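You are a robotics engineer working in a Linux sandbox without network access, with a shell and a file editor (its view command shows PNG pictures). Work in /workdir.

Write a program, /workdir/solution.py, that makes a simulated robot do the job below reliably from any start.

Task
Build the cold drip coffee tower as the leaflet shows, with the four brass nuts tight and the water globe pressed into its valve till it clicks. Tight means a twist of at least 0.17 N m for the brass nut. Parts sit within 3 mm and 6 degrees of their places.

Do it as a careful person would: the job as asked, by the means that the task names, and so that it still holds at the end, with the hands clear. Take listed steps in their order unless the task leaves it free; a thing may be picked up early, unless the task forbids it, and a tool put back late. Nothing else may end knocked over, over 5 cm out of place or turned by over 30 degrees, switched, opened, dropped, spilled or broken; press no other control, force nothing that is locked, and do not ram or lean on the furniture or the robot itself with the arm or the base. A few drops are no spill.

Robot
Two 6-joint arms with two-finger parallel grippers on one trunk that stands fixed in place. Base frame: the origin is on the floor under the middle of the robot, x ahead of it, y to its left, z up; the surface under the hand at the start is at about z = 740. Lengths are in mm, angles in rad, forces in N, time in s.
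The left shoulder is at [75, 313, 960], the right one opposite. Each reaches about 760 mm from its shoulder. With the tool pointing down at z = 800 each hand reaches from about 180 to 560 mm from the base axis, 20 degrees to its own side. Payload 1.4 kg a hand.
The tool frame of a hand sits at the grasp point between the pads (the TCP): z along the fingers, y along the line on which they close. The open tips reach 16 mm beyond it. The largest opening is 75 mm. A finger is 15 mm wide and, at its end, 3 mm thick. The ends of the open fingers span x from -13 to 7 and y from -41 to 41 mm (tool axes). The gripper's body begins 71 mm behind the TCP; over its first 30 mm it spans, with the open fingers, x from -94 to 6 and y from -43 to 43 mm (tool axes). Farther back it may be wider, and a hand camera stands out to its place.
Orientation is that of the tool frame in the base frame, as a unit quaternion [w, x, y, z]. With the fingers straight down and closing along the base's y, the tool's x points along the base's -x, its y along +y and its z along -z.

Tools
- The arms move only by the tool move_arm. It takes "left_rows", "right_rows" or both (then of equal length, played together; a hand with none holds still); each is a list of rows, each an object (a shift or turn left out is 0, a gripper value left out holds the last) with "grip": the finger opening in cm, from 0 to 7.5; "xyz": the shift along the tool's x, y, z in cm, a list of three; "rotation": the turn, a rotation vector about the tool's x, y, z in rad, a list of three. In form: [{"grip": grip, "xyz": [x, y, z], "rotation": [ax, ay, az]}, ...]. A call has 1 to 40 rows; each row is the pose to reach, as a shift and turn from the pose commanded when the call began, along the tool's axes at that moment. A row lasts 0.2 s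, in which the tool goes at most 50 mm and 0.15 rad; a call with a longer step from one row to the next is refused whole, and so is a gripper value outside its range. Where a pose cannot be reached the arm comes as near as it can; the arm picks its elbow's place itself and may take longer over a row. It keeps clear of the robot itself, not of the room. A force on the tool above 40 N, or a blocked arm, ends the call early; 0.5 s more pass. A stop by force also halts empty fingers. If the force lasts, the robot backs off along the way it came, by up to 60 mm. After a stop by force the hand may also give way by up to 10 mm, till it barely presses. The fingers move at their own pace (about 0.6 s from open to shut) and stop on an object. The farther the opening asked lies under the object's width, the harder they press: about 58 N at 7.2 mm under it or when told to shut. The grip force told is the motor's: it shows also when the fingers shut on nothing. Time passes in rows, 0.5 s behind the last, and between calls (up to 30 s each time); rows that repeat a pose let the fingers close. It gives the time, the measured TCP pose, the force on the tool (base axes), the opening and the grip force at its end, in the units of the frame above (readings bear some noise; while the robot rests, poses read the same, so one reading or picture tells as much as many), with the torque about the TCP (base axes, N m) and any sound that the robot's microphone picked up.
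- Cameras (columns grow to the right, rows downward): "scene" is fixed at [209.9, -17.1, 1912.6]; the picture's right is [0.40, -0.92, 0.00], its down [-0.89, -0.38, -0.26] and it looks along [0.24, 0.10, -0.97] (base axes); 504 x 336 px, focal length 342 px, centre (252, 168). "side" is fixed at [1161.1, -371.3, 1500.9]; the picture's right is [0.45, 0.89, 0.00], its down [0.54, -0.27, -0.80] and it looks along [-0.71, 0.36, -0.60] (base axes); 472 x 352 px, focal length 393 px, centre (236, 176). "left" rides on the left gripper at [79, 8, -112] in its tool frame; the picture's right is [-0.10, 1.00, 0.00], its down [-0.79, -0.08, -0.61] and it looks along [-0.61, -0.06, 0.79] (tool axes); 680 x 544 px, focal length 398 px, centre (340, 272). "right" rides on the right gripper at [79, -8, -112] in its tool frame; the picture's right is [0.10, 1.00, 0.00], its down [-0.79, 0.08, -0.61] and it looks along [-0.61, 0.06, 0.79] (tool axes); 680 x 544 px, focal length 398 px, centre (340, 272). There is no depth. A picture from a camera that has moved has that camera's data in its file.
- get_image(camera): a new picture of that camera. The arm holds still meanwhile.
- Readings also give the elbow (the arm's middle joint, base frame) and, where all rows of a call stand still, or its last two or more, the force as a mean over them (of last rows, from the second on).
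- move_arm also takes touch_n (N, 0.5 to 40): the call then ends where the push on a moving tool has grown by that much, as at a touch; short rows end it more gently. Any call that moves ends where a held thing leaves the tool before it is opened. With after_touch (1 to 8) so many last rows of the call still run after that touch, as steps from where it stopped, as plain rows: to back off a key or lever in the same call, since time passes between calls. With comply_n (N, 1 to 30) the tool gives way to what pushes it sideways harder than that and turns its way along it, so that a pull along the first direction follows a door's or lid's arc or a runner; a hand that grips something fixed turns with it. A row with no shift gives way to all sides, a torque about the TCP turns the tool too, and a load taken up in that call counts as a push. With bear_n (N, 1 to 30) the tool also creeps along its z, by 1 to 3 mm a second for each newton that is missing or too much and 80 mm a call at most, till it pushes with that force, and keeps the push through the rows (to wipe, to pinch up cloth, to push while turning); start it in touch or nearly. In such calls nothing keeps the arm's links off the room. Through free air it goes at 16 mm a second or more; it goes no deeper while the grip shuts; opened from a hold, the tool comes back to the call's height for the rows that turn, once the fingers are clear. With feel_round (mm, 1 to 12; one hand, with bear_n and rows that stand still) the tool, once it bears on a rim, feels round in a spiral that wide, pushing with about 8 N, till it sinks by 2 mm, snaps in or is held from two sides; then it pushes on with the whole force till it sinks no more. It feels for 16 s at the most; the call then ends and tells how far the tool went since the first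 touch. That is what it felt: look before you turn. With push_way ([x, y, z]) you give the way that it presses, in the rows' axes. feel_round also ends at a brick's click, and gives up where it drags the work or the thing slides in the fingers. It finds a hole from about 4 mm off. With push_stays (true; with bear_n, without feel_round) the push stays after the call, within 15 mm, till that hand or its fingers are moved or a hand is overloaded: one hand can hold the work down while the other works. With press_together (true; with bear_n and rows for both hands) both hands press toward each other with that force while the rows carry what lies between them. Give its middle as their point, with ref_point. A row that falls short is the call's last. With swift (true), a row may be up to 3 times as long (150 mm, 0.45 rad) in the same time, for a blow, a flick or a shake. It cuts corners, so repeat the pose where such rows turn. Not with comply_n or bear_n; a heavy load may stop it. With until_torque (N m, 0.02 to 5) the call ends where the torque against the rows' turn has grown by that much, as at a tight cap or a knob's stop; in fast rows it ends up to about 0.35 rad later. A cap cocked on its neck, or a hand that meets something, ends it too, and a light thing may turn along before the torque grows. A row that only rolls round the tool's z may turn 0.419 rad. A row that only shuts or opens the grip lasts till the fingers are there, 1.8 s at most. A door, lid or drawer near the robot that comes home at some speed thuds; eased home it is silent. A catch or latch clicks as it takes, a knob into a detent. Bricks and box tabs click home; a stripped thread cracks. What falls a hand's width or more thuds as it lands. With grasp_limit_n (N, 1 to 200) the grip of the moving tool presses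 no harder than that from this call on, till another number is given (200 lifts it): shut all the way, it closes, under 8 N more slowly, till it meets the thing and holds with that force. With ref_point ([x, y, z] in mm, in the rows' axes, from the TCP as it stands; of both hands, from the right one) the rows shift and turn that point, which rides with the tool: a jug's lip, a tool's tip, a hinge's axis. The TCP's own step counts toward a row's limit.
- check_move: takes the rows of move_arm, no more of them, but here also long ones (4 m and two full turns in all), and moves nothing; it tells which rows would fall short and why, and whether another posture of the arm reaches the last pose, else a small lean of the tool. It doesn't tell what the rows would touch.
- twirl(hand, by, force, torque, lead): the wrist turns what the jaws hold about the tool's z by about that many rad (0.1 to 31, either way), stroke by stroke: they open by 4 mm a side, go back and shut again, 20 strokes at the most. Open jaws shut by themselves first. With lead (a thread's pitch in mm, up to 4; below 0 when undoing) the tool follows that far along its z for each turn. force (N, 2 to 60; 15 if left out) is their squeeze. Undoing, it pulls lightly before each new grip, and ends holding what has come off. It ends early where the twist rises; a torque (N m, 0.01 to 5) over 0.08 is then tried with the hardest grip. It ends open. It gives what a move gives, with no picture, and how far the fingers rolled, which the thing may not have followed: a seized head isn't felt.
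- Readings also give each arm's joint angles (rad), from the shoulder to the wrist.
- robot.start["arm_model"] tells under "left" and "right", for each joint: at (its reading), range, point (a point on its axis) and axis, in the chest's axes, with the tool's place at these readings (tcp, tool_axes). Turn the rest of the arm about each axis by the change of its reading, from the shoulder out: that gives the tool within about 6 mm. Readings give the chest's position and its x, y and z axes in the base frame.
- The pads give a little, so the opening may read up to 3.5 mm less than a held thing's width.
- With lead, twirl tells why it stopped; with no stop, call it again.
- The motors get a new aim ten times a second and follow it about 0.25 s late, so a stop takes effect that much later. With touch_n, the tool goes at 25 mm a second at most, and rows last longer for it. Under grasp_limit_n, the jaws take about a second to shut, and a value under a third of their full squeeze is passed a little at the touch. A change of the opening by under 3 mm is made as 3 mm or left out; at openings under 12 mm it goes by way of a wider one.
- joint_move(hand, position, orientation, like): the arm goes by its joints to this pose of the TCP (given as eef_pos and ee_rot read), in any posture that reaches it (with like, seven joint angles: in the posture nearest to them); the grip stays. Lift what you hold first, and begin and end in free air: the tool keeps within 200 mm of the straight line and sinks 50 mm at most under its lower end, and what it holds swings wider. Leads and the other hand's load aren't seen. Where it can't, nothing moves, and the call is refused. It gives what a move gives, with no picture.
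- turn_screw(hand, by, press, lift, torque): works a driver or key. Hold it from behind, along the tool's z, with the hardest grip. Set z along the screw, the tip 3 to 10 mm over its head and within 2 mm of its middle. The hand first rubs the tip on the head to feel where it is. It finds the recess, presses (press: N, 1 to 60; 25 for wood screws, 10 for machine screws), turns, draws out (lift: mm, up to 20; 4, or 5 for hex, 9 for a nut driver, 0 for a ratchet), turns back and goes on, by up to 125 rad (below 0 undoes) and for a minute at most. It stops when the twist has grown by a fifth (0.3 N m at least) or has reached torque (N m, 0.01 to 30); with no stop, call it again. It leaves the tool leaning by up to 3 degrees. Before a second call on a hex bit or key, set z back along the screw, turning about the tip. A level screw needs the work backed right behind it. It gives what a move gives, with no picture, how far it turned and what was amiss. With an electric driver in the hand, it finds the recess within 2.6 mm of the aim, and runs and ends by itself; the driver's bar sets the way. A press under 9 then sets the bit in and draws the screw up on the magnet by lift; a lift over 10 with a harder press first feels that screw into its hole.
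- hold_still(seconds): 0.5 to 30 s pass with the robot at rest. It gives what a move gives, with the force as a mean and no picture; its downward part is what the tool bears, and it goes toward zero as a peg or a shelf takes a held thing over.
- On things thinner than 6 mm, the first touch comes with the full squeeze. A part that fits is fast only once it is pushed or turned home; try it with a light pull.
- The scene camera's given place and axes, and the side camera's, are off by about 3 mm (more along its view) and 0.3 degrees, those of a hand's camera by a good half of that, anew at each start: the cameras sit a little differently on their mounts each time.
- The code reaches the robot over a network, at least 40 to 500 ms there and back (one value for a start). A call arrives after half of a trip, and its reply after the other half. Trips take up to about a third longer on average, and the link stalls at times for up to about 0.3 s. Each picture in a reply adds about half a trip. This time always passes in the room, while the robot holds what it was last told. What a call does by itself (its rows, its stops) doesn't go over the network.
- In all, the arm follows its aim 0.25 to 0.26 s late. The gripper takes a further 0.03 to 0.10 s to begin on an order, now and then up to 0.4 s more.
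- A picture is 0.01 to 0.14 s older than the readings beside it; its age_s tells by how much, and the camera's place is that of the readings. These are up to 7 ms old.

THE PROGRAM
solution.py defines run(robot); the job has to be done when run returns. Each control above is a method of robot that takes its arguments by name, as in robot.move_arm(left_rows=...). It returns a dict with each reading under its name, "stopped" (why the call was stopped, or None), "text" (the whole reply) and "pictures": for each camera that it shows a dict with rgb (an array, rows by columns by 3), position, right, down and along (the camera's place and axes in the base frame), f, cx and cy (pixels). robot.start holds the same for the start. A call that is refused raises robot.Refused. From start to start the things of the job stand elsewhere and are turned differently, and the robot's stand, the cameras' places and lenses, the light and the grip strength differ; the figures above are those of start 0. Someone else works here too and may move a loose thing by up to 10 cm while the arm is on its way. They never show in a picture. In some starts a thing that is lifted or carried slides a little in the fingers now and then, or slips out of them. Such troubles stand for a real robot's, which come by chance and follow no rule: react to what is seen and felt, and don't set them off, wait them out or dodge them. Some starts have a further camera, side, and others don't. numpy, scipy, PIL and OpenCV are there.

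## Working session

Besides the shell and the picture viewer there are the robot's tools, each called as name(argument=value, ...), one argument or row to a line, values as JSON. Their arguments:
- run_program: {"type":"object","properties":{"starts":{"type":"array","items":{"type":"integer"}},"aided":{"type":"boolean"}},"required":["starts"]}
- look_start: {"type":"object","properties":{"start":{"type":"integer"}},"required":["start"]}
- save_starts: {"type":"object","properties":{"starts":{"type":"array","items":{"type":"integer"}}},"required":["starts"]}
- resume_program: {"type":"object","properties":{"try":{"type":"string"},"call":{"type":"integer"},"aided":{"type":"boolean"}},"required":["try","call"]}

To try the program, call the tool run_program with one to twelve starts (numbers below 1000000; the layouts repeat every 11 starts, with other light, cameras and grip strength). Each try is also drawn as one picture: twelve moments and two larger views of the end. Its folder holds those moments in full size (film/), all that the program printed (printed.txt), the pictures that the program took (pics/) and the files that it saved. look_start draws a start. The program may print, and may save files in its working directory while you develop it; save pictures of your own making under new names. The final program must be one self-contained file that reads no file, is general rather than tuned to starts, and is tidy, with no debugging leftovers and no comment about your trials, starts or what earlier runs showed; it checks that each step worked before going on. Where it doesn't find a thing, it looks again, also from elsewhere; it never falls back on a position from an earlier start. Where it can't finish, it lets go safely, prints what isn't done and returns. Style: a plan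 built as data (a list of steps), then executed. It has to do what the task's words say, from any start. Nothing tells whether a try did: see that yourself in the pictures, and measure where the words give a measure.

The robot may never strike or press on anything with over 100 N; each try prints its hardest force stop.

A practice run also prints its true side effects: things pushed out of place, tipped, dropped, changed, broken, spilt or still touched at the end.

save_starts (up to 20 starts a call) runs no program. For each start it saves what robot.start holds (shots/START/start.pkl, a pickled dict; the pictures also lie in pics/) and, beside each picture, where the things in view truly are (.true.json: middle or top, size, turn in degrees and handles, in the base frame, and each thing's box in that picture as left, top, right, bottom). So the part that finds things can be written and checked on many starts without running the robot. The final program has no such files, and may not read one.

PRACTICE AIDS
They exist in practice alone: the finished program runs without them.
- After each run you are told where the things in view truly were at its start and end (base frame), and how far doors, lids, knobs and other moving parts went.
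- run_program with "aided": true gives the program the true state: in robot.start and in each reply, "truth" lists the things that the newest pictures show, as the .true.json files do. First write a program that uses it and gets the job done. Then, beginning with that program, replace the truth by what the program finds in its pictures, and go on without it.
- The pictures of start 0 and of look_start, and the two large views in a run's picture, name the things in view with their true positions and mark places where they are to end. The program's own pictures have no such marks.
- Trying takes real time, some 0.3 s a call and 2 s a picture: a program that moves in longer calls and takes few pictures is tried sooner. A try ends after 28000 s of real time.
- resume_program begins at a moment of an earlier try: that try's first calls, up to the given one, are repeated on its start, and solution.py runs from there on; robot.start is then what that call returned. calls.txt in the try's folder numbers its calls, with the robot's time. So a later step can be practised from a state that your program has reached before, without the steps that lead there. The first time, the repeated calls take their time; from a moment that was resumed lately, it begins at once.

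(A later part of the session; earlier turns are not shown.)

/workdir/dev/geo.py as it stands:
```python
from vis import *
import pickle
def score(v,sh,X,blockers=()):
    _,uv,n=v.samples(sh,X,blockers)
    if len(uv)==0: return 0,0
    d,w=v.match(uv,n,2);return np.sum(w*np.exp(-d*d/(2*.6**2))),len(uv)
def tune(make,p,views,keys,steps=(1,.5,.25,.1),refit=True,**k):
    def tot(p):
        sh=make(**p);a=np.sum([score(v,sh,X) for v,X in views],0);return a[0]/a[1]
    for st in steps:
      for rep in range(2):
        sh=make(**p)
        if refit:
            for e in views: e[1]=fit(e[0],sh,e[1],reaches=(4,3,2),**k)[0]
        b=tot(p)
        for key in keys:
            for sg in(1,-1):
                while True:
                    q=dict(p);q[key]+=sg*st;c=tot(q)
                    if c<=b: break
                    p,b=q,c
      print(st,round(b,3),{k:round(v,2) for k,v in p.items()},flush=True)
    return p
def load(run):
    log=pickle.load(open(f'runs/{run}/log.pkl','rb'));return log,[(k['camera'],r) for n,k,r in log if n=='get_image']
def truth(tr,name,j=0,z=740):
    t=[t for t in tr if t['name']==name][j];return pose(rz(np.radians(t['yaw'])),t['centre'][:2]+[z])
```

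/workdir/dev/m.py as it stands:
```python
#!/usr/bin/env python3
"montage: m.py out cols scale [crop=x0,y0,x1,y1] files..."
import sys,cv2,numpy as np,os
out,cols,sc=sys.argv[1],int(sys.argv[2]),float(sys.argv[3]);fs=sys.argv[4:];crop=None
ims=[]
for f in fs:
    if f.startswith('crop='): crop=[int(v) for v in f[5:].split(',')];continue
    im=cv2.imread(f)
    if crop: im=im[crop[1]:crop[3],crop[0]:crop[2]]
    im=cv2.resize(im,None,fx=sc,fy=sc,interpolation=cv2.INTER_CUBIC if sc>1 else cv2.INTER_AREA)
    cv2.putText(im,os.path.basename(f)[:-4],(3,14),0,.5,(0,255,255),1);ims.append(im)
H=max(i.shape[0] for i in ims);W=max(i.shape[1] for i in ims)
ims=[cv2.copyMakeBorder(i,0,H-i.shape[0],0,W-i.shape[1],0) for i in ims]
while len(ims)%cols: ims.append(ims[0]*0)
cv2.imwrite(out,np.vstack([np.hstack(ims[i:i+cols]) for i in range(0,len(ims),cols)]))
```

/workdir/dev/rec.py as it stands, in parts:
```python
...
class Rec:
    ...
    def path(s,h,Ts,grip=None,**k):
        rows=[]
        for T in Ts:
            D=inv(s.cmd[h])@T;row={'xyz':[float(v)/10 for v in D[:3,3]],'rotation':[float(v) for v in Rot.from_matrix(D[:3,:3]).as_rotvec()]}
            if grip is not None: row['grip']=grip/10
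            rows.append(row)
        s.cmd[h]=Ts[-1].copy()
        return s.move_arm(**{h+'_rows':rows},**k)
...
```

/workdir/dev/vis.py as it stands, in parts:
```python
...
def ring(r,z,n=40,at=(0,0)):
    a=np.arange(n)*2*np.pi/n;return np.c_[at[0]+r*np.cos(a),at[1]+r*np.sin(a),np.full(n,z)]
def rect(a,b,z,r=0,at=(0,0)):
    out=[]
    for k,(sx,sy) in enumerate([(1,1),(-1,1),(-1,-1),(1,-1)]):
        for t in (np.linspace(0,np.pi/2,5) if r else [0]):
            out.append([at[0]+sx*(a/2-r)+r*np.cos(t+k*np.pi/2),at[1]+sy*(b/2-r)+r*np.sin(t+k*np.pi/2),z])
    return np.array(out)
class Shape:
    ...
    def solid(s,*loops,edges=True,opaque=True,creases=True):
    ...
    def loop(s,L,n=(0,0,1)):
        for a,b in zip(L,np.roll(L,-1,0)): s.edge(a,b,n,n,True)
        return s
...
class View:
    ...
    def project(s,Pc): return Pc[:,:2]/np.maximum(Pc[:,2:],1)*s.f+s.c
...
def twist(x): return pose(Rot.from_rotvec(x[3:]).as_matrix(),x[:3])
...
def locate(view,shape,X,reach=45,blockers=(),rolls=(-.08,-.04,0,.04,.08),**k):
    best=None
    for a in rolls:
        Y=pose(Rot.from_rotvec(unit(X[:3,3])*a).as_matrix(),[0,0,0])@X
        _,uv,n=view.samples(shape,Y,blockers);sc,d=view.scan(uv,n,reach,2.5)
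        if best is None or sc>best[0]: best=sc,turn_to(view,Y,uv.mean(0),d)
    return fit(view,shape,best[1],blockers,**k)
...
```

run_program(
  starts=[0,6,7],
  aided=true,
)

```text
start 0: the program crashed; ended at 92 s after 110 calls; force stops 0; side effects: none; picture: runs/007_start0/film.png
truly, at the start (base frame, mm): stone tower base middle [507.0, 21.0, 754.0], turned -82.0 degrees; amber carafe middle [440.0, -147.0, 785.0], turned -102.0 degrees; dark pillar middle [390.0, 399.0, 825.0], turned -94.0 degrees; pale pillar middle [440.0, 396.0, 825.0], turned -94.0 degrees; dark pillar middle [386.0, 349.0, 825.0], turned -94.0 degrees; pale pillar middle [436.0, 346.0, 825.0], turned -94.0 degrees; dark pillar middle [383.0, 300.0, 825.0], turned -94.0 degrees; pale pillar middle [433.0, 296.0, 825.0], turned -94.0 degrees; dark pillar middle [379.0, 250.0, 825.0], turned -94.0 degrees; pale pillar middle [429.0, 246.0, 825.0], turned -94.0 degrees; tower shelf middle [635.0, 226.0, 746.0], turned -2.0 degrees; tower shelf middle [584.0, 385.0, 746.0], turned -7.0 degrees; glass grounds cup middle [659.0, -15.0, 796.0], turned -68.0 degrees; white filter disc middle [544.0, -144.0, 778.0], turned -71.0 degrees; brass drip valve middle [691.0, -90.0, 777.0], turned -68.0 degrees; globe lid middle [520.0, -346.0, 756.0], turned -79.0 degrees
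truly, at the end (base frame, mm): stone tower base middle [507.0, 21.0, 754.0], turned -82.0 degrees; amber carafe middle [440.0, -147.0, 785.0], turned -102.0 degrees; dark pillar middle [390.0, 399.0, 825.0], turned -94.0 degrees; pale pillar middle [440.0, 396.0, 825.0], turned -94.0 degrees; dark pillar middle [386.0, 349.0, 825.0], turned -94.0 degrees; pale pillar middle [436.0, 346.0, 825.0], turned -94.0 degrees; dark pillar middle [383.0, 300.0, 825.0], turned -94.0 degrees; pale pillar middle [433.0, 296.0, 825.0], turned -94.0 degrees; dark pillar middle [379.0, 250.0, 825.0], turned -94.0 degrees; pale pillar middle [429.0, 246.0, 825.0], turned -94.0 degrees; tower shelf middle [635.0, 226.0, 746.0], turned -2.0 degrees; tower shelf middle [584.0, 385.0, 746.0], turned -7.0 degrees; glass grounds cup middle [659.0, -15.0, 796.0], turned -68.0 degrees; white filter disc middle [544.0, -144.0, 778.0], turned -71.0 degrees; brass drip valve middle [691.0, -90.0, 777.0], turned -68.0 degrees; globe lid middle [520.0, -346.0, 756.0], turned -79.0 degrees
Traceback (most recent call last):
  File "solution.py", line 34, in run
    R.path(h,[fk(h,q+DB*a*(-1)**i) for i,a in enumerate(A) for _ in range(rep)]+[T]);R.show(h,f'dith{k%3} ')
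    ~~~~~~^^^^^^^^^^^^^^^^^^^^^^^^^^^^^^^^^^^^^^^^^^^^^^^^^^^^^^^^^^^^^^^^^^^^^^^^^^
  File "/workdir/dev/rec.py", line 25, in path
    return s.move_arm(**{h+'_rows':rows},**k)
           ~~~~~~~~~~^^^^^^^^^^^^^^^^^^^^^^^^
  File "/workdir/dev/rec.py", line 9, in f
    t=time.time();r=getattr(s.r,n)(**k);r['real']=time.time()-t;r['cmd']={h:s.cmd[h].copy() for h in SIDE};s.log.append((n,k,r))
                    ~~~~~~~~~~~~~~^^^^^
Refused: row 2 steps farther than a row can; nothing moved

start 6: the program crashed; ended at 141 s after 110 calls; force stops 0; side effects: none; picture: runs/007_start6/film.png
truly, at the start (base frame, mm): stone tower base middle [494.0, 19.0, 754.0], turned -83.0 degrees; amber carafe middle [404.0, -143.0, 785.0], turned -79.0 degrees; dark pillar middle [331.0, 345.0, 825.0], turned -86.0 degrees; pale pillar middle [380.0, 348.0, 825.0], turned -86.0 degrees; dark pillar middle [334.0, 295.0, 825.0], turned -86.0 degrees; pale pillar middle [384.0, 298.0, 825.0], turned -86.0 degrees; dark pillar middle [338.0, 245.0, 825.0], turned -86.0 degrees; pale pillar middle [388.0, 249.0, 825.0], turned -86.0 degrees; dark pillar middle [342.0, 195.0, 825.0], turned -86.0 degrees; pale pillar middle [392.0, 199.0, 825.0], turned -86.0 degrees; tower shelf middle [562.0, 205.0, 746.0], turned 6.0 degrees; tower shelf middle [522.0, 362.0, 746.0], turned -5.0 degrees; glass grounds cup middle [600.0, -169.0, 796.0], turned -60.0 degrees; white filter disc middle [480.0, -245.0, 778.0], turned -89.0 degrees; brass drip valve middle [640.0, -240.0, 777.0], turned -60.0 degrees; globe lid middle [488.0, -374.0, 756.0], turned -122.0 degrees
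truly, at the end (base frame, mm): stone tower base middle [494.0, 19.0, 754.0], turned -83.0 degrees; amber carafe middle [404.0, -143.0, 785.0], turned -79.0 degrees; dark pillar middle [331.0, 345.0, 825.0], turned -86.0 degrees; pale pillar middle [380.0, 348.0, 825.0], turned -86.0 degrees; dark pillar middle [334.0, 295.0, 825.0], turned -86.0 degrees; pale pillar middle [384.0, 298.0, 825.0], turned -86.0 degrees; dark pillar middle [338.0, 245.0, 825.0], turned -86.0 degrees; pale pillar middle [388.0, 249.0, 825.0], turned -86.0 degrees; dark pillar middle [342.0, 195.0, 825.0], turned -86.0 degrees; pale pillar middle [392.0, 199.0, 825.0], turned -86.0 degrees; tower shelf middle [562.0, 205.0, 746.0], turned 6.0 degrees; tower shelf middle [522.0, 362.0, 746.0], turned -5.0 degrees; glass grounds cup middle [600.0, -169.0, 796.0], turned -60.0 degrees; white filter disc middle [480.0, -245.0, 778.0], turned -89.0 degrees; brass drip valve middle [640.0, -240.0, 777.0], turned -60.0 degrees; globe lid middle [488.0, -374.0, 756.0], turned -122.0 degrees
Traceback (most recent call last):
  File "solution.py", line 34, in run
    R.path(h,[fk(h,q+DB*a*(-1)**i) for i,a in enumerate(A) for _ in range(rep)]+[T]);R.show(h,f'dith{k%3} ')
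    ~~~~~~^^^^^^^^^^^^^^^^^^^^^^^^^^^^^^^^^^^^^^^^^^^^^^^^^^^^^^^^^^^^^^^^^^^^^^^^^^
  File "/workdir/dev/rec.py", line 25, in path
    return s.move_arm(**{h+'_rows':rows},**k)
           ~~~~~~~~~~^^^^^^^^^^^^^^^^^^^^^^^^
  File "/workdir/dev/rec.py", line 9, in f
    t=time.time();r=getattr(s.r,n)(**k);r['real']=time.time()-t;r['cmd']={h:s.cmd[h].copy() for h in SIDE};s.log.append((n,k,r))
                    ~~~~~~~~~~~~~~^^^^^
Refused: row 2 steps farther than a row can; nothing moved

start 7: the program crashed; ended at 122 s after 110 calls; force stops 0; side effects: none; picture: runs/007_start7/film.png
truly, at the start (base frame, mm): stone tower base middle [505.0, 37.0, 754.0], turned -79.0 degrees; amber carafe middle [449.0, -140.0, 785.0], turned -93.0 degrees; dark pillar middle [345.0, 347.0, 825.0], turned -89.0 degrees; pale pillar middle [395.0, 348.0, 825.0], turned -89.0 degrees; dark pillar middle [346.0, 297.0, 825.0], turned -89.0 degrees; pale pillar middle [396.0, 298.0, 825.0], turned -89.0 degrees; dark pillar middle [347.0, 247.0, 825.0], turned -89.0 degrees; pale pillar middle [397.0, 248.0, 825.0], turned -89.0 degrees; dark pillar middle [348.0, 197.0, 825.0], turned -89.0 degrees; pale pillar middle [398.0, 198.0, 825.0], turned -89.0 degrees; tower shelf middle [573.0, 222.0, 746.0], turned -5.0 degrees; tower shelf middle [564.0, 381.0, 746.0], turned -3.0 degrees; glass grounds cup middle [651.0, -120.0, 796.0], turned -98.0 degrees; white filter disc middle [525.0, -236.0, 778.0], turned -129.0 degrees; brass drip valve middle [640.0, -201.0, 777.0], turned -98.0 degrees; globe lid middle [462.0, -371.0, 756.0], turned -66.0 degrees
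truly, at the end (base frame, mm): stone tower base middle [505.0, 37.0, 754.0], turned -79.0 degrees; amber carafe middle [449.0, -140.0, 785.0], turned -93.0 degrees; dark pillar middle [364.0, 427.0, 825.0], turned -88.0 degrees; pale pillar middle [414.0, 429.0, 825.0], turned -88.0 degrees; dark pillar middle [367.0, 377.0, 825.0], turned -88.0 degrees; pale pillar middle [416.0, 379.0, 825.0], turned -88.0 degrees; dark pillar middle [369.0, 327.0, 825.0], turned -88.0 degrees; pale pillar middle [418.0, 329.0, 825.0], turned -88.0 degrees; dark pillar middle [374.0, 289.0, 826.0], turned -87.0 degrees; pale pillar middle [420.0, 279.0, 825.0], turned -88.0 degrees; tower shelf middle [573.0, 222.0, 746.0], turned -5.0 degrees; tower shelf middle [564.0, 381.0, 746.0], turned -3.0 degrees; glass grounds cup middle [651.0, -120.0, 796.0], turned -98.0 degrees; white filter disc middle [525.0, -236.0, 778.0], turned -129.0 degrees; brass drip valve middle [640.0, -201.0, 777.0], turned -98.0 degrees; globe lid middle [462.0, -371.0, 756.0], turned -66.0 degrees
Traceback (most recent call last):
  File "solution.py", line 34, in run
    R.path(h,[fk(h,q+DB*a*(-1)**i) for i,a in enumerate(A) for _ in range(rep)]+[T]);R.show(h,f'dith{k%3} ')
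    ~~~~~~^^^^^^^^^^^^^^^^^^^^^^^^^^^^^^^^^^^^^^^^^^^^^^^^^^^^^^^^^^^^^^^^^^^^^^^^^^
  File "/workdir/dev/rec.py", line 25, in path
    return s.move_arm(**{h+'_rows':rows},**k)
           ~~~~~~~~~~^^^^^^^^^^^^^^^^^^^^^^^^
  File "/workdir/dev/rec.py", line 9, in f
    t=time.time();r=getattr(s.r,n)(**k);r['real']=time.time()-t;r['cmd']={h:s.cmd[h].copy() for h in SIDE};s.log.append((n,k,r))
                    ~~~~~~~~~~~~~~^^^^^
Refused: row 2 steps farther than a row can; nothing moved
```

```bash
cd /workdir; cat > dev/t.py <<'EOF'
import sys;sys.path.insert(0,'dev')
from geo import *
import glob,json
def mb(h=24,cr=5.75,ro=45.15,zr=30.25,ri=40.05,hi=11.1,ch=1.35,hx=70.1,hy=45.05):
    b=Shape().solid(rect(174,124,0,cr),rect(174,124,h,cr)).solid(ring(ro,h),ring(ro,zr),opaque=False).loop(ring(ri,h))
    for sx in(1,-1):
      for sy in(1,-1): b.loop(rect(hi,hi,h-ch,at=(hx*sx,hy*sy)))
    b.solids=[];return b
def ms(cr=6,ro=22.1,ho=14.75,hx=70.1,hy=45.05):
    b=Shape().solid(rect(170,120,0,cr),rect(170,120,12,cr)).loop(ring(ro,12))
    for sx in(1,-1):
      for sy in(1,-1): b.loop(rect(ho,ho,12,at=(hx*sx,hy*sy)))
    return b
B,S=mb(),ms();out={}
for s in (0,6,7):
  tr=json.load(open(f'shots/{s}/pics/000_scene.true.json'))['things']
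  obj=[(B,truth(tr,'stone tower base')),(S,truth(tr,'tower shelf')),(S,truth(tr,'tower shelf',1))]
  D=[]
  for f in sorted(glob.glob(f'runs/007_start{s}/pics/*_left.png'))[1:45]:
    p=json.load(open(f[:-3]+'json'));p['rgb']=cv2.imread(f)[:,:,::-1];v=View(p);v.mask[300:]=0
    res=[]
    for k,(sh,W) in enumerate(obj):
        X=inv(v.T)@W;u=v.project(X[None,:3,3])[0]
        if not(120<u[0]<560 and 30<u[1]<230): continue
        X,q,n,rms=locate(v,sh,X,reach=70)
        a,b=score(v,sh,X)
        if a/b>.6: res.append((k,X,a/b))
    D.append((v.T,res))
  out[s]=(D,[W for _,W in obj]);print(s,sum(len(r) for _,r in D),sum(len(r)>0 for _,r in D))
pickle.dump(out,open('dev/err.pkl','wb'))
EOF
python3 dev/t.py; ls runs/007_start7/film; dev/m.py v/a.png 2 1 $(ls runs/007_start0/pics/*_left.png | tail -4) $(ls runs/007_start0/pics/*_right.png | tail -2)
```

```text
0 69 44
6 45 36
7 67 44
00_0s.png
01_13s.png
02_26s.png
03_32s.png
04_44s.png
05_56s.png
06_67s.png
07_79s.png
08_93s.png
09_100s.png
10_115s.png
11_122s.png
```

View /workdir/v/a.png

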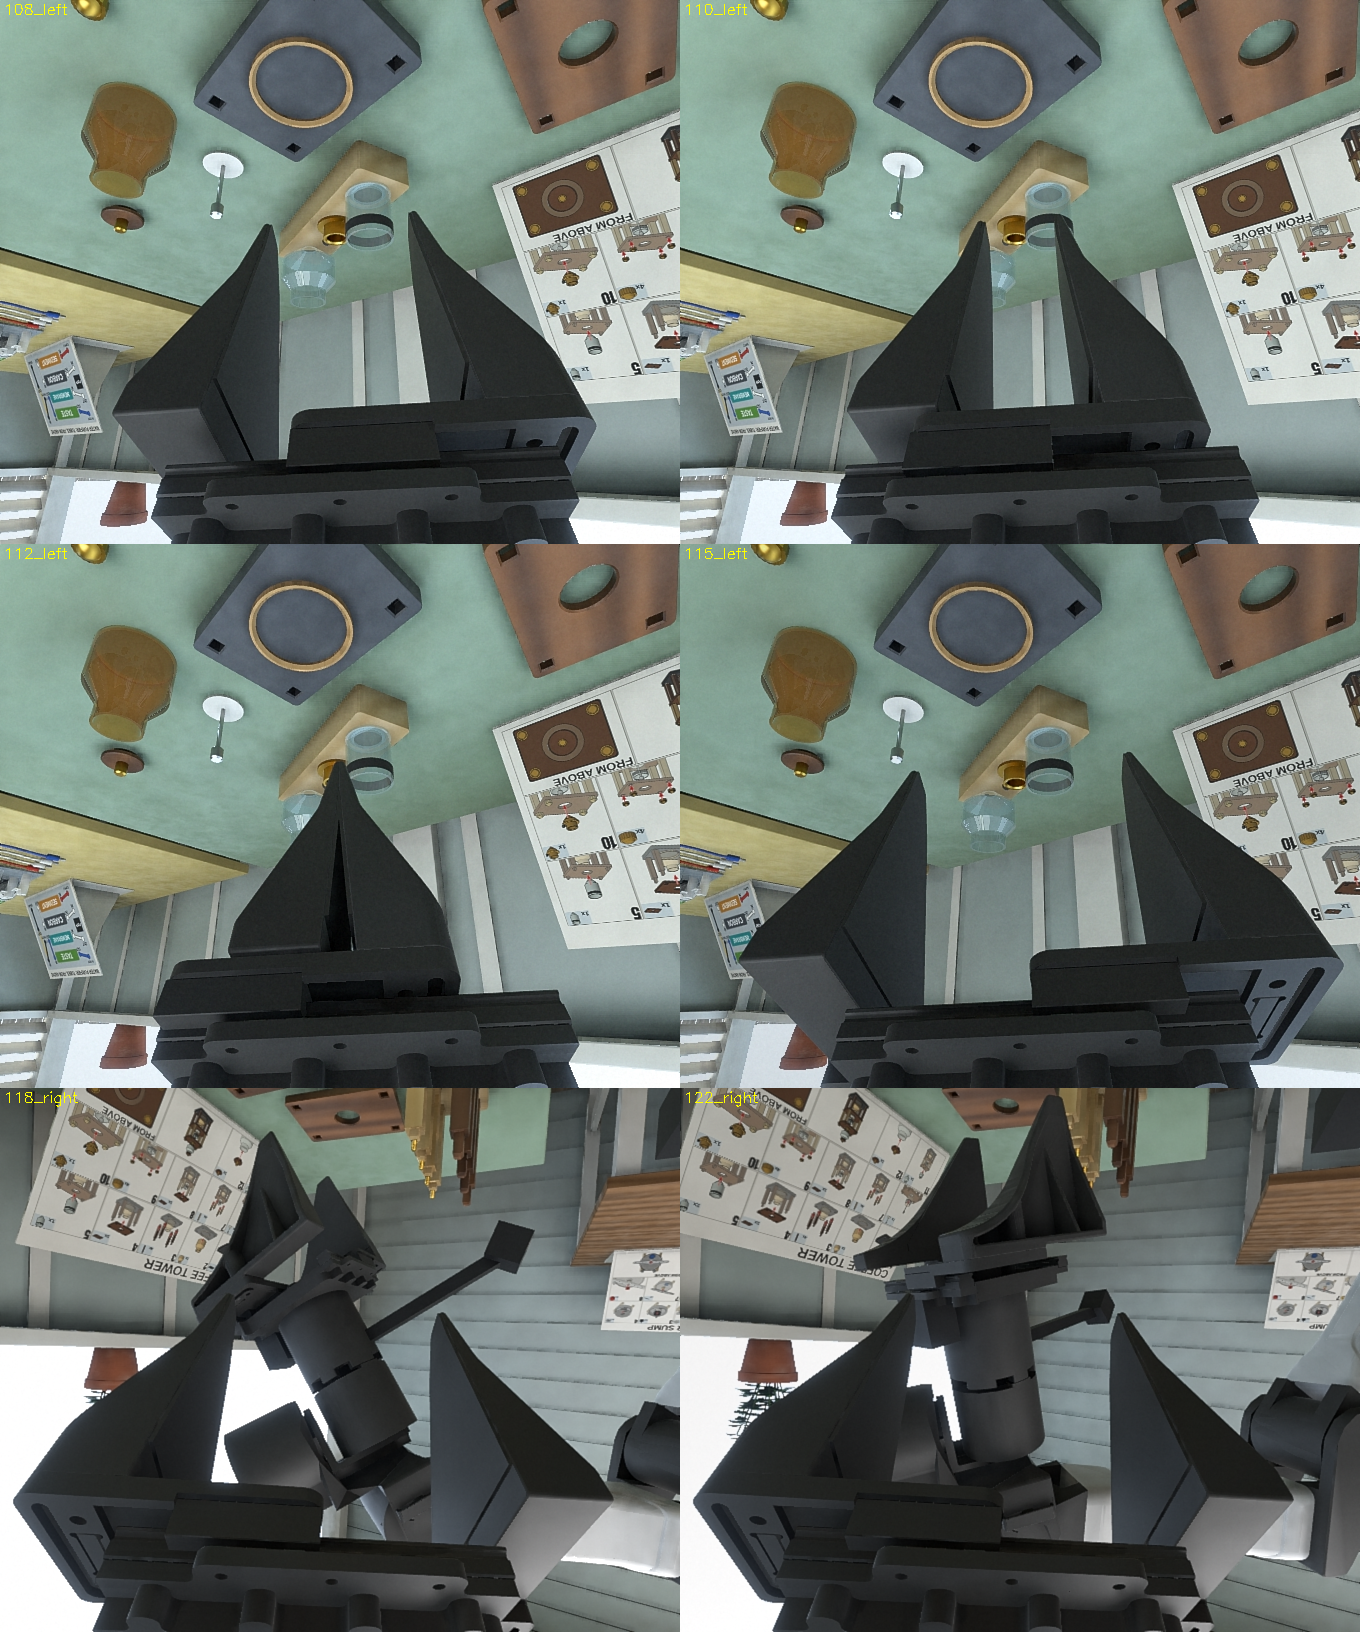

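View /workdir/runs/007_start7/film.png

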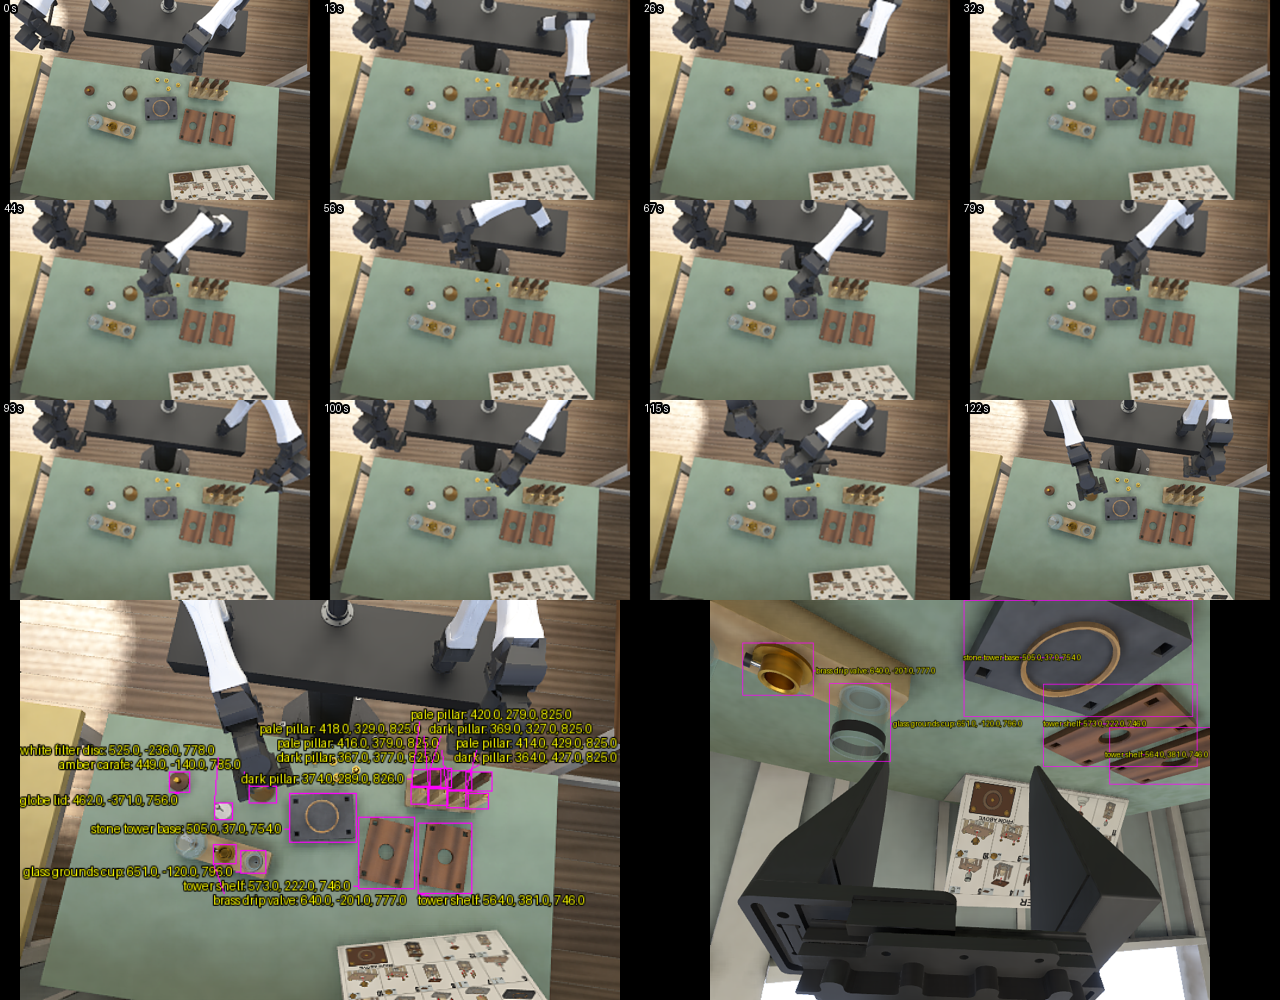

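```bash
cd /workdir; cat > dev/t.py <<'EOF'
import sys;sys.path.insert(0,'dev')
from geo import *
from scipy.optimize import least_squares,minimize
out=pickle.load(open('dev/err.pkl','rb'));h='left'
def log(D): return np.r_[D[:3,3],Rot.from_matrix(D[:3,:3]).as_rotvec()]
ALL={}
for s,(D,W0) in out.items():
    def Ws(x): return [W0[0]]+[W0[k+1]@twist([x[3*k],x[3*k+1],0,0,0,x[3*k+2]]) for k in range(2)]
    def f(x):
        W=Ws(x);return np.concatenate([log(inv(W[a[0]]@inv(a[1])@inv(CAM[h]))@W[b[0]]@inv(b[1])@inv(CAM[h]))*[1,1,1,200,200,200] for T,res in D for a,b in zip(res,res[1:])])
    r=least_squares(f,np.zeros(6),loss='soft_l1');print(s,r.x,'pair scatter',np.median(np.abs(r.fun.reshape(-1,6)),0)/[1,1,1,200/57.3,200/57.3,200/57.3]);W=Ws(r.x)
    Q=[];E=[];TT=[]
    for T,res in D:
        if not res: continue
        k,X,_=res[0];Tr=T@inv(CAM[h]);Tt=W[k]@inv(X)@inv(CAM[h]);Q.append(ik(h,Tr)[0]);E.append(log(inv(Tr)@Tt));TT.append((Tr,Tt))
    Q=np.array(Q);E=np.array(E);ALL[s]=Q,E,TT
    sc=np.array([1,1,1,57.3,57.3,57.3])
    print(' mean',E.mean(0)*sc,'std',E.std(0)*sc)
    def jac(q):
        T=fk(h,q);return np.array([log(inv(T)@fk(h,q+1e-5*np.eye(6)[i]))/1e-5 for i in range(6)]).T
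    Js=[jac(q) for q in Q];w=np.array([1,1,1,200,200,200])
    def test(name,feat):
        A=np.vstack([feat(q,J)*w[:,None] for q,J in zip(Q,Js)]);b=(E*w).ravel();x=np.linalg.lstsq(A,b,rcond=1e-6)[0]
        print(' ',name,A.shape[1],(b-A@x).reshape(-1,6).std(0)/w*sc,x.round(3) if len(x)<=18 else '')
    I=np.eye(6)
    test('off',lambda q,J:J)
    test('off+tool',lambda q,J:np.c_[J,I])
    test('off+tool+gain',lambda q,J:np.c_[J,I,J*q])
    test('off+tool+gain2',lambda q,J:np.c_[J,I,J*q,J*q*q])
    test('tool lin',lambda q,J:np.hstack([I]+[I*a for a in q]))
    test('joint lin',lambda q,J:np.hstack([I,J]+[J*a for a in q]))
pickle.dump(ALL,open('dev/err2.pkl','wb'))
EOF
python3 dev/t.py
```

```text
0 [ 1.364  0.988 -0.006  0.419  2.453  0.003] pair scatter [0.564 0.626 1.081 0.042 0.088 0.044]
 mean [ 2.554  1.831 -0.641  1.138  1.113 -1.56 ] std [2.085 2.209 2.278 0.769 1.199 0.304]
  off 6 [1.752 1.263 1.329 0.25  0.17  0.173] [-0.018 -0.007  0.009  0.006 -0.041  0.012]
  off+tool 12 [1.641 1.184 1.211 0.26  0.157 0.163] [-0.019 -0.001  0.009  0.002 -0.041  0.006  0.152  0.    -2.896  0.002 -0.002 -0.006]
  off+tool+gain 18 [1.588 1.204 1.103 0.251 0.164 0.161] [-0.018 -0.007 -0.003  0.002 -0.043  0.001  0.689  0.    -1.92   0.002 -0.    -0.012  0.     0.012  0.007  0.002  0.002 -0.002]
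  off+tool+gain2 24 [1.594 1.126 1.003 0.259 0.148 0.161] 
  tool lin 42 [0.797 1.161 1.073 0.471 0.217 0.135] 
  joint lin 48 [0.797 0.809 0.891 0.116 0.105 0.138] 
6 [ 1.309  2.049  0.     0.401  3.093 -0.012] pair scatter [0.753 0.506 1.446 0.173 0.241 0.045]
 mean [-0.777 11.048  7.776 -2.627  3.566  2.058] std [6.852 7.242 4.255 2.878 2.547 1.647]
  off 6 [4.462 6.899 4.625 0.733 0.828 0.263] [-0.018  0.074 -0.095  0.117  0.019 -0.032]
  off+tool 12 [3.751 6.541 4.029 0.624 0.63  0.245] [-0.004  0.052 -0.075  0.122  0.034 -0.025 -6.732  0.001  6.394  0.015  0.01  -0.005]
  off+tool+gain 18 [3.184 3.518 3.039 0.668 0.665 0.644] [ 0.016  0.096 -0.099  0.13   0.042 -0.053 -4.604  0.002 -0.254  0.02   0.005 -0.037 -0.037 -0.034  0.004 -0.008 -0.003 -0.007]
  off+tool+gain2 24 [3.179 3.495 2.843 0.63  0.653 0.633] 
  tool lin 42 [3.375 2.076 2.801 0.866 1.256 0.238] 
  joint lin 48 [2.488 1.599 2.408 0.428 0.489 0.184] 
7 [ 0.797  1.561 -0.    -1.209  2.42   0.009] pair scatter [0.372 0.475 0.549 0.051 0.067 0.058]
 mean [ 1.103 -3.477 -5.154  0.516 -1.703 -1.433] std [2.754 3.339 1.715 1.12  0.576 0.632]
  off 6 [2.437 3.607 2.551 0.352 0.281 0.183] [ 0.01  -0.032  0.036 -0.038  0.003  0.027]
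  off+tool 12 [1.839 3.236 1.777 0.343 0.186 0.197] [ 0.004 -0.012  0.02  -0.038 -0.005  0.003  3.185  0.    -5.508 -0.006 -0.012 -0.02 ]
  off+tool+gain 18 [1.147 1.753 1.046 0.432 0.26  0.37 ] [-0.005 -0.032  0.043 -0.016 -0.002  0.019  1.798 -0.    -0.858 -0.007 -0.012 -0.002  0.018  0.01  -0.012 -0.015 -0.002  0.005]
  off+tool+gain2 24 [1.048 1.757 0.902 0.439 0.253 0.372] 
  tool lin 42 [1.645 0.888 0.857 0.231 0.381 0.139] 
  joint lin 48 [0.906 1.089 0.94  0.219 0.137 0.147] 
```

```bash
cd /workdir; cat > dev/t.py <<'EOF'
import sys;sys.path.insert(0,'dev')
from geo import *
ALL=pickle.load(open('dev/err2.pkl','rb'));h='left'
def log(D): return np.r_[D[:3,3],Rot.from_matrix(D[:3,:3]).as_rotvec()]
def jac(q):
    T=fk(h,q);return np.array([log(inv(T)@fk(h,q+1e-5*np.eye(6)[i]))/1e-5 for i in range(6)]).T
for s,(Q,E,TT) in ALL.items():
    Js=[jac(q) for q in Q];w=np.array([1,1,1,300,300,300]);sc=np.array([1,1,1,57.3,57.3,57.3]);I=np.eye(6)
    def test(name,feat):
        A=np.vstack([feat(q,J,fk(h,q))*w[:,None] for q,J in zip(Q,Js)]);b=(E*w).ravel();ww=np.ones(len(b))
        for _ in range(8):
            x=np.linalg.lstsq(A*ww[:,None],b*ww,rcond=1e-8)[0];ww=1/np.sqrt(1+((b-A@x)/1.5)**2)
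        print(' ',name,A.shape[1],1.48*np.median(np.abs(b-A@x).reshape(-1,6),0)/w*sc,x.round(3) if len(x)<=21 else '')
    def Wt(T): return np.r_[T[:3,:3].T,np.zeros((3,3))]
    def Wr(T): return np.r_[np.zeros((3,3)),T[:3,:3].T]
    def Rad(q,T): return Wt(T)@rz(-q[0])
    Jr=lambda J:J*np.array([0,0,0,1,1,1])[:,None]
    print(s)
    test('rotoff + world lin',lambda q,J,T:np.hstack([Jr(J),Wt(T)]+[Wt(T)*a for a in (T[:3,3]-[450,150,950])]))
    test('off + world const',lambda q,J,T:np.hstack([J,Wt(T)]))
    test('off + world const+rot',lambda q,J,T:np.hstack([J,Wt(T),Wr(T)]))
    test('off + world lin',lambda q,J,T:np.hstack([J,Wt(T)]+[Wt(T)*a for a in (T[:3,3]-[450,150,950])]))
    test('off + world lin+tool',lambda q,J,T:np.hstack([J,I,Wt(T),Wr(T)]+[Wt(T)*a for a in (T[:3,3]-[450,150,950])]))
    test('off + radial+world',lambda q,J,T:np.hstack([J,Wt(T),Rad(q,T),Wr(T)]))
    test('off + grav+world+tool',lambda q,J,T:np.hstack([J,I,Wt(T),Wr(T),J*(T[:3,:3]@J[:3])[2]]))
EOF
python3 dev/t.py
```

```text
0
  rotoff + world lin 18 [0.864 1.301 1.588 0.189 0.123 0.18 ] [-0.015  0.003  0.003  0.003 -0.038  0.015 -1.766  2.554  0.769  0.012 -0.006  0.009  0.004 -0.002  0.007  0.001 -0.002  0.022]
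  off + world const 9 [0.904 1.265 1.37  0.206 0.14  0.173] [-0.011  0.006  0.007 -0.004 -0.038  0.019 -0.974  4.288  4.565]
  off + world const+rot 12 [0.841 1.14  1.195 0.144 0.141 0.215] [-0.014  0.01   0.006 -0.001 -0.052  0.027 -0.099  5.252  5.811  0.011 -0.012 -0.006]
  off + world lin 18 [0.863 0.907 0.967 0.203 0.126 0.182] [-0.014  0.006  0.02  -0.016 -0.038  0.016 -1.286  2.777  8.309 -0.002 -0.006  0.008  0.006 -0.001  0.004 -0.013  0.018  0.008]
  off + world lin+tool 27 [0.717 0.864 0.921 0.124 0.13  0.221] 
  off + radial+world 15 [0.825 1.171 1.254 0.149 0.158 0.222] [-0.01   0.006  0.009  0.001 -0.052  0.027 -0.289  5.819  2.652  1.462  1.481  2.652  0.011 -0.013 -0.002]
  off + grav+world+tool 24 [0.863 1.116 0.912 0.084 0.099 0.224] 
6
  rotoff + world lin 18 [2.19  1.71  2.142 0.297 0.191 0.184] [ 0.021  0.038  0.038  0.038  0.023  0.005  0.971  7.749 -6.115 -0.083 -0.038  0.009  0.005 -0.051 -0.009 -0.022 -0.007 -0.007]
  off + world const 9 [1.491 1.378 1.15  0.283 0.228 0.173] [ 0.016  0.015 -0.015  0.112  0.022  0.    25.484  3.143 -2.11 ]
  off + world const+rot 12 [1.342 1.54  0.988 0.305 0.155 0.179] [ 0.01   0.018 -0.013  0.112  0.017  0.01  25.051  2.049 -0.357  0.004 -0.006 -0.013]
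  off + world lin 18 [1.002 1.636 0.822 0.298 0.191 0.184] [ 0.021  0.013  0.002  0.098  0.023  0.005 25.516  5.217  1.26  -0.027  0.017 -0.006  0.001 -0.003  0.003  0.005  0.007 -0.005]
  off + world lin+tool 27 [0.811 1.115 0.866 0.23  0.181 0.172] 
  off + radial+world 15 [1.341 1.5   1.062 0.3   0.16  0.183] [ 0.013  0.022 -0.016  0.11   0.018  0.009 25.483  1.823  0.119 -1.552  0.957  0.119  0.004 -0.006 -0.011]
  off + grav+world+tool 24 [1.192 0.945 0.969 0.204 0.155 0.182] 
7
  rotoff + world lin 18 [1.02  1.171 1.539 0.264 0.166 0.214] [-0.013 -0.014 -0.014 -0.014  0.001  0.007 -2.482 -1.945  4.178  0.021  0.021 -0.01  -0.     0.021  0.01   0.012  0.003  0.   ]
  off + world const 9 [0.534 1.227 0.723 0.284 0.178 0.227] [ -0.006   0.008  -0.     -0.048   0.002   0.012 -13.979  -0.491   5.683]
  off + world const+rot 12 [0.886 0.893 0.809 0.121 0.109 0.184] [ -0.008   0.015  -0.005  -0.04   -0.009   0.012 -12.756  -0.111   7.438   0.003  -0.015   0.002]
  off + world lin 18 [0.634 0.893 0.715 0.264 0.172 0.214] [ -0.013   0.017   0.006  -0.064   0.001   0.006 -16.771  -2.582  10.676  -0.009  -0.011   0.014   0.01   -0.006  -0.002  -0.02    0.01    0.007]
  off + world lin+tool 27 [0.52  0.758 0.591 0.091 0.116 0.202] 
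  off + radial+world 15 [0.766 0.841 0.879 0.121 0.109 0.187] [ -0.005   0.013  -0.003  -0.04   -0.009   0.012 -13.033   0.238   3.626   1.038   1.342   3.626   0.003  -0.015   0.005]
  off + grav+world+tool 24 [0.559 0.845 0.772 0.083 0.058 0.186] 
```

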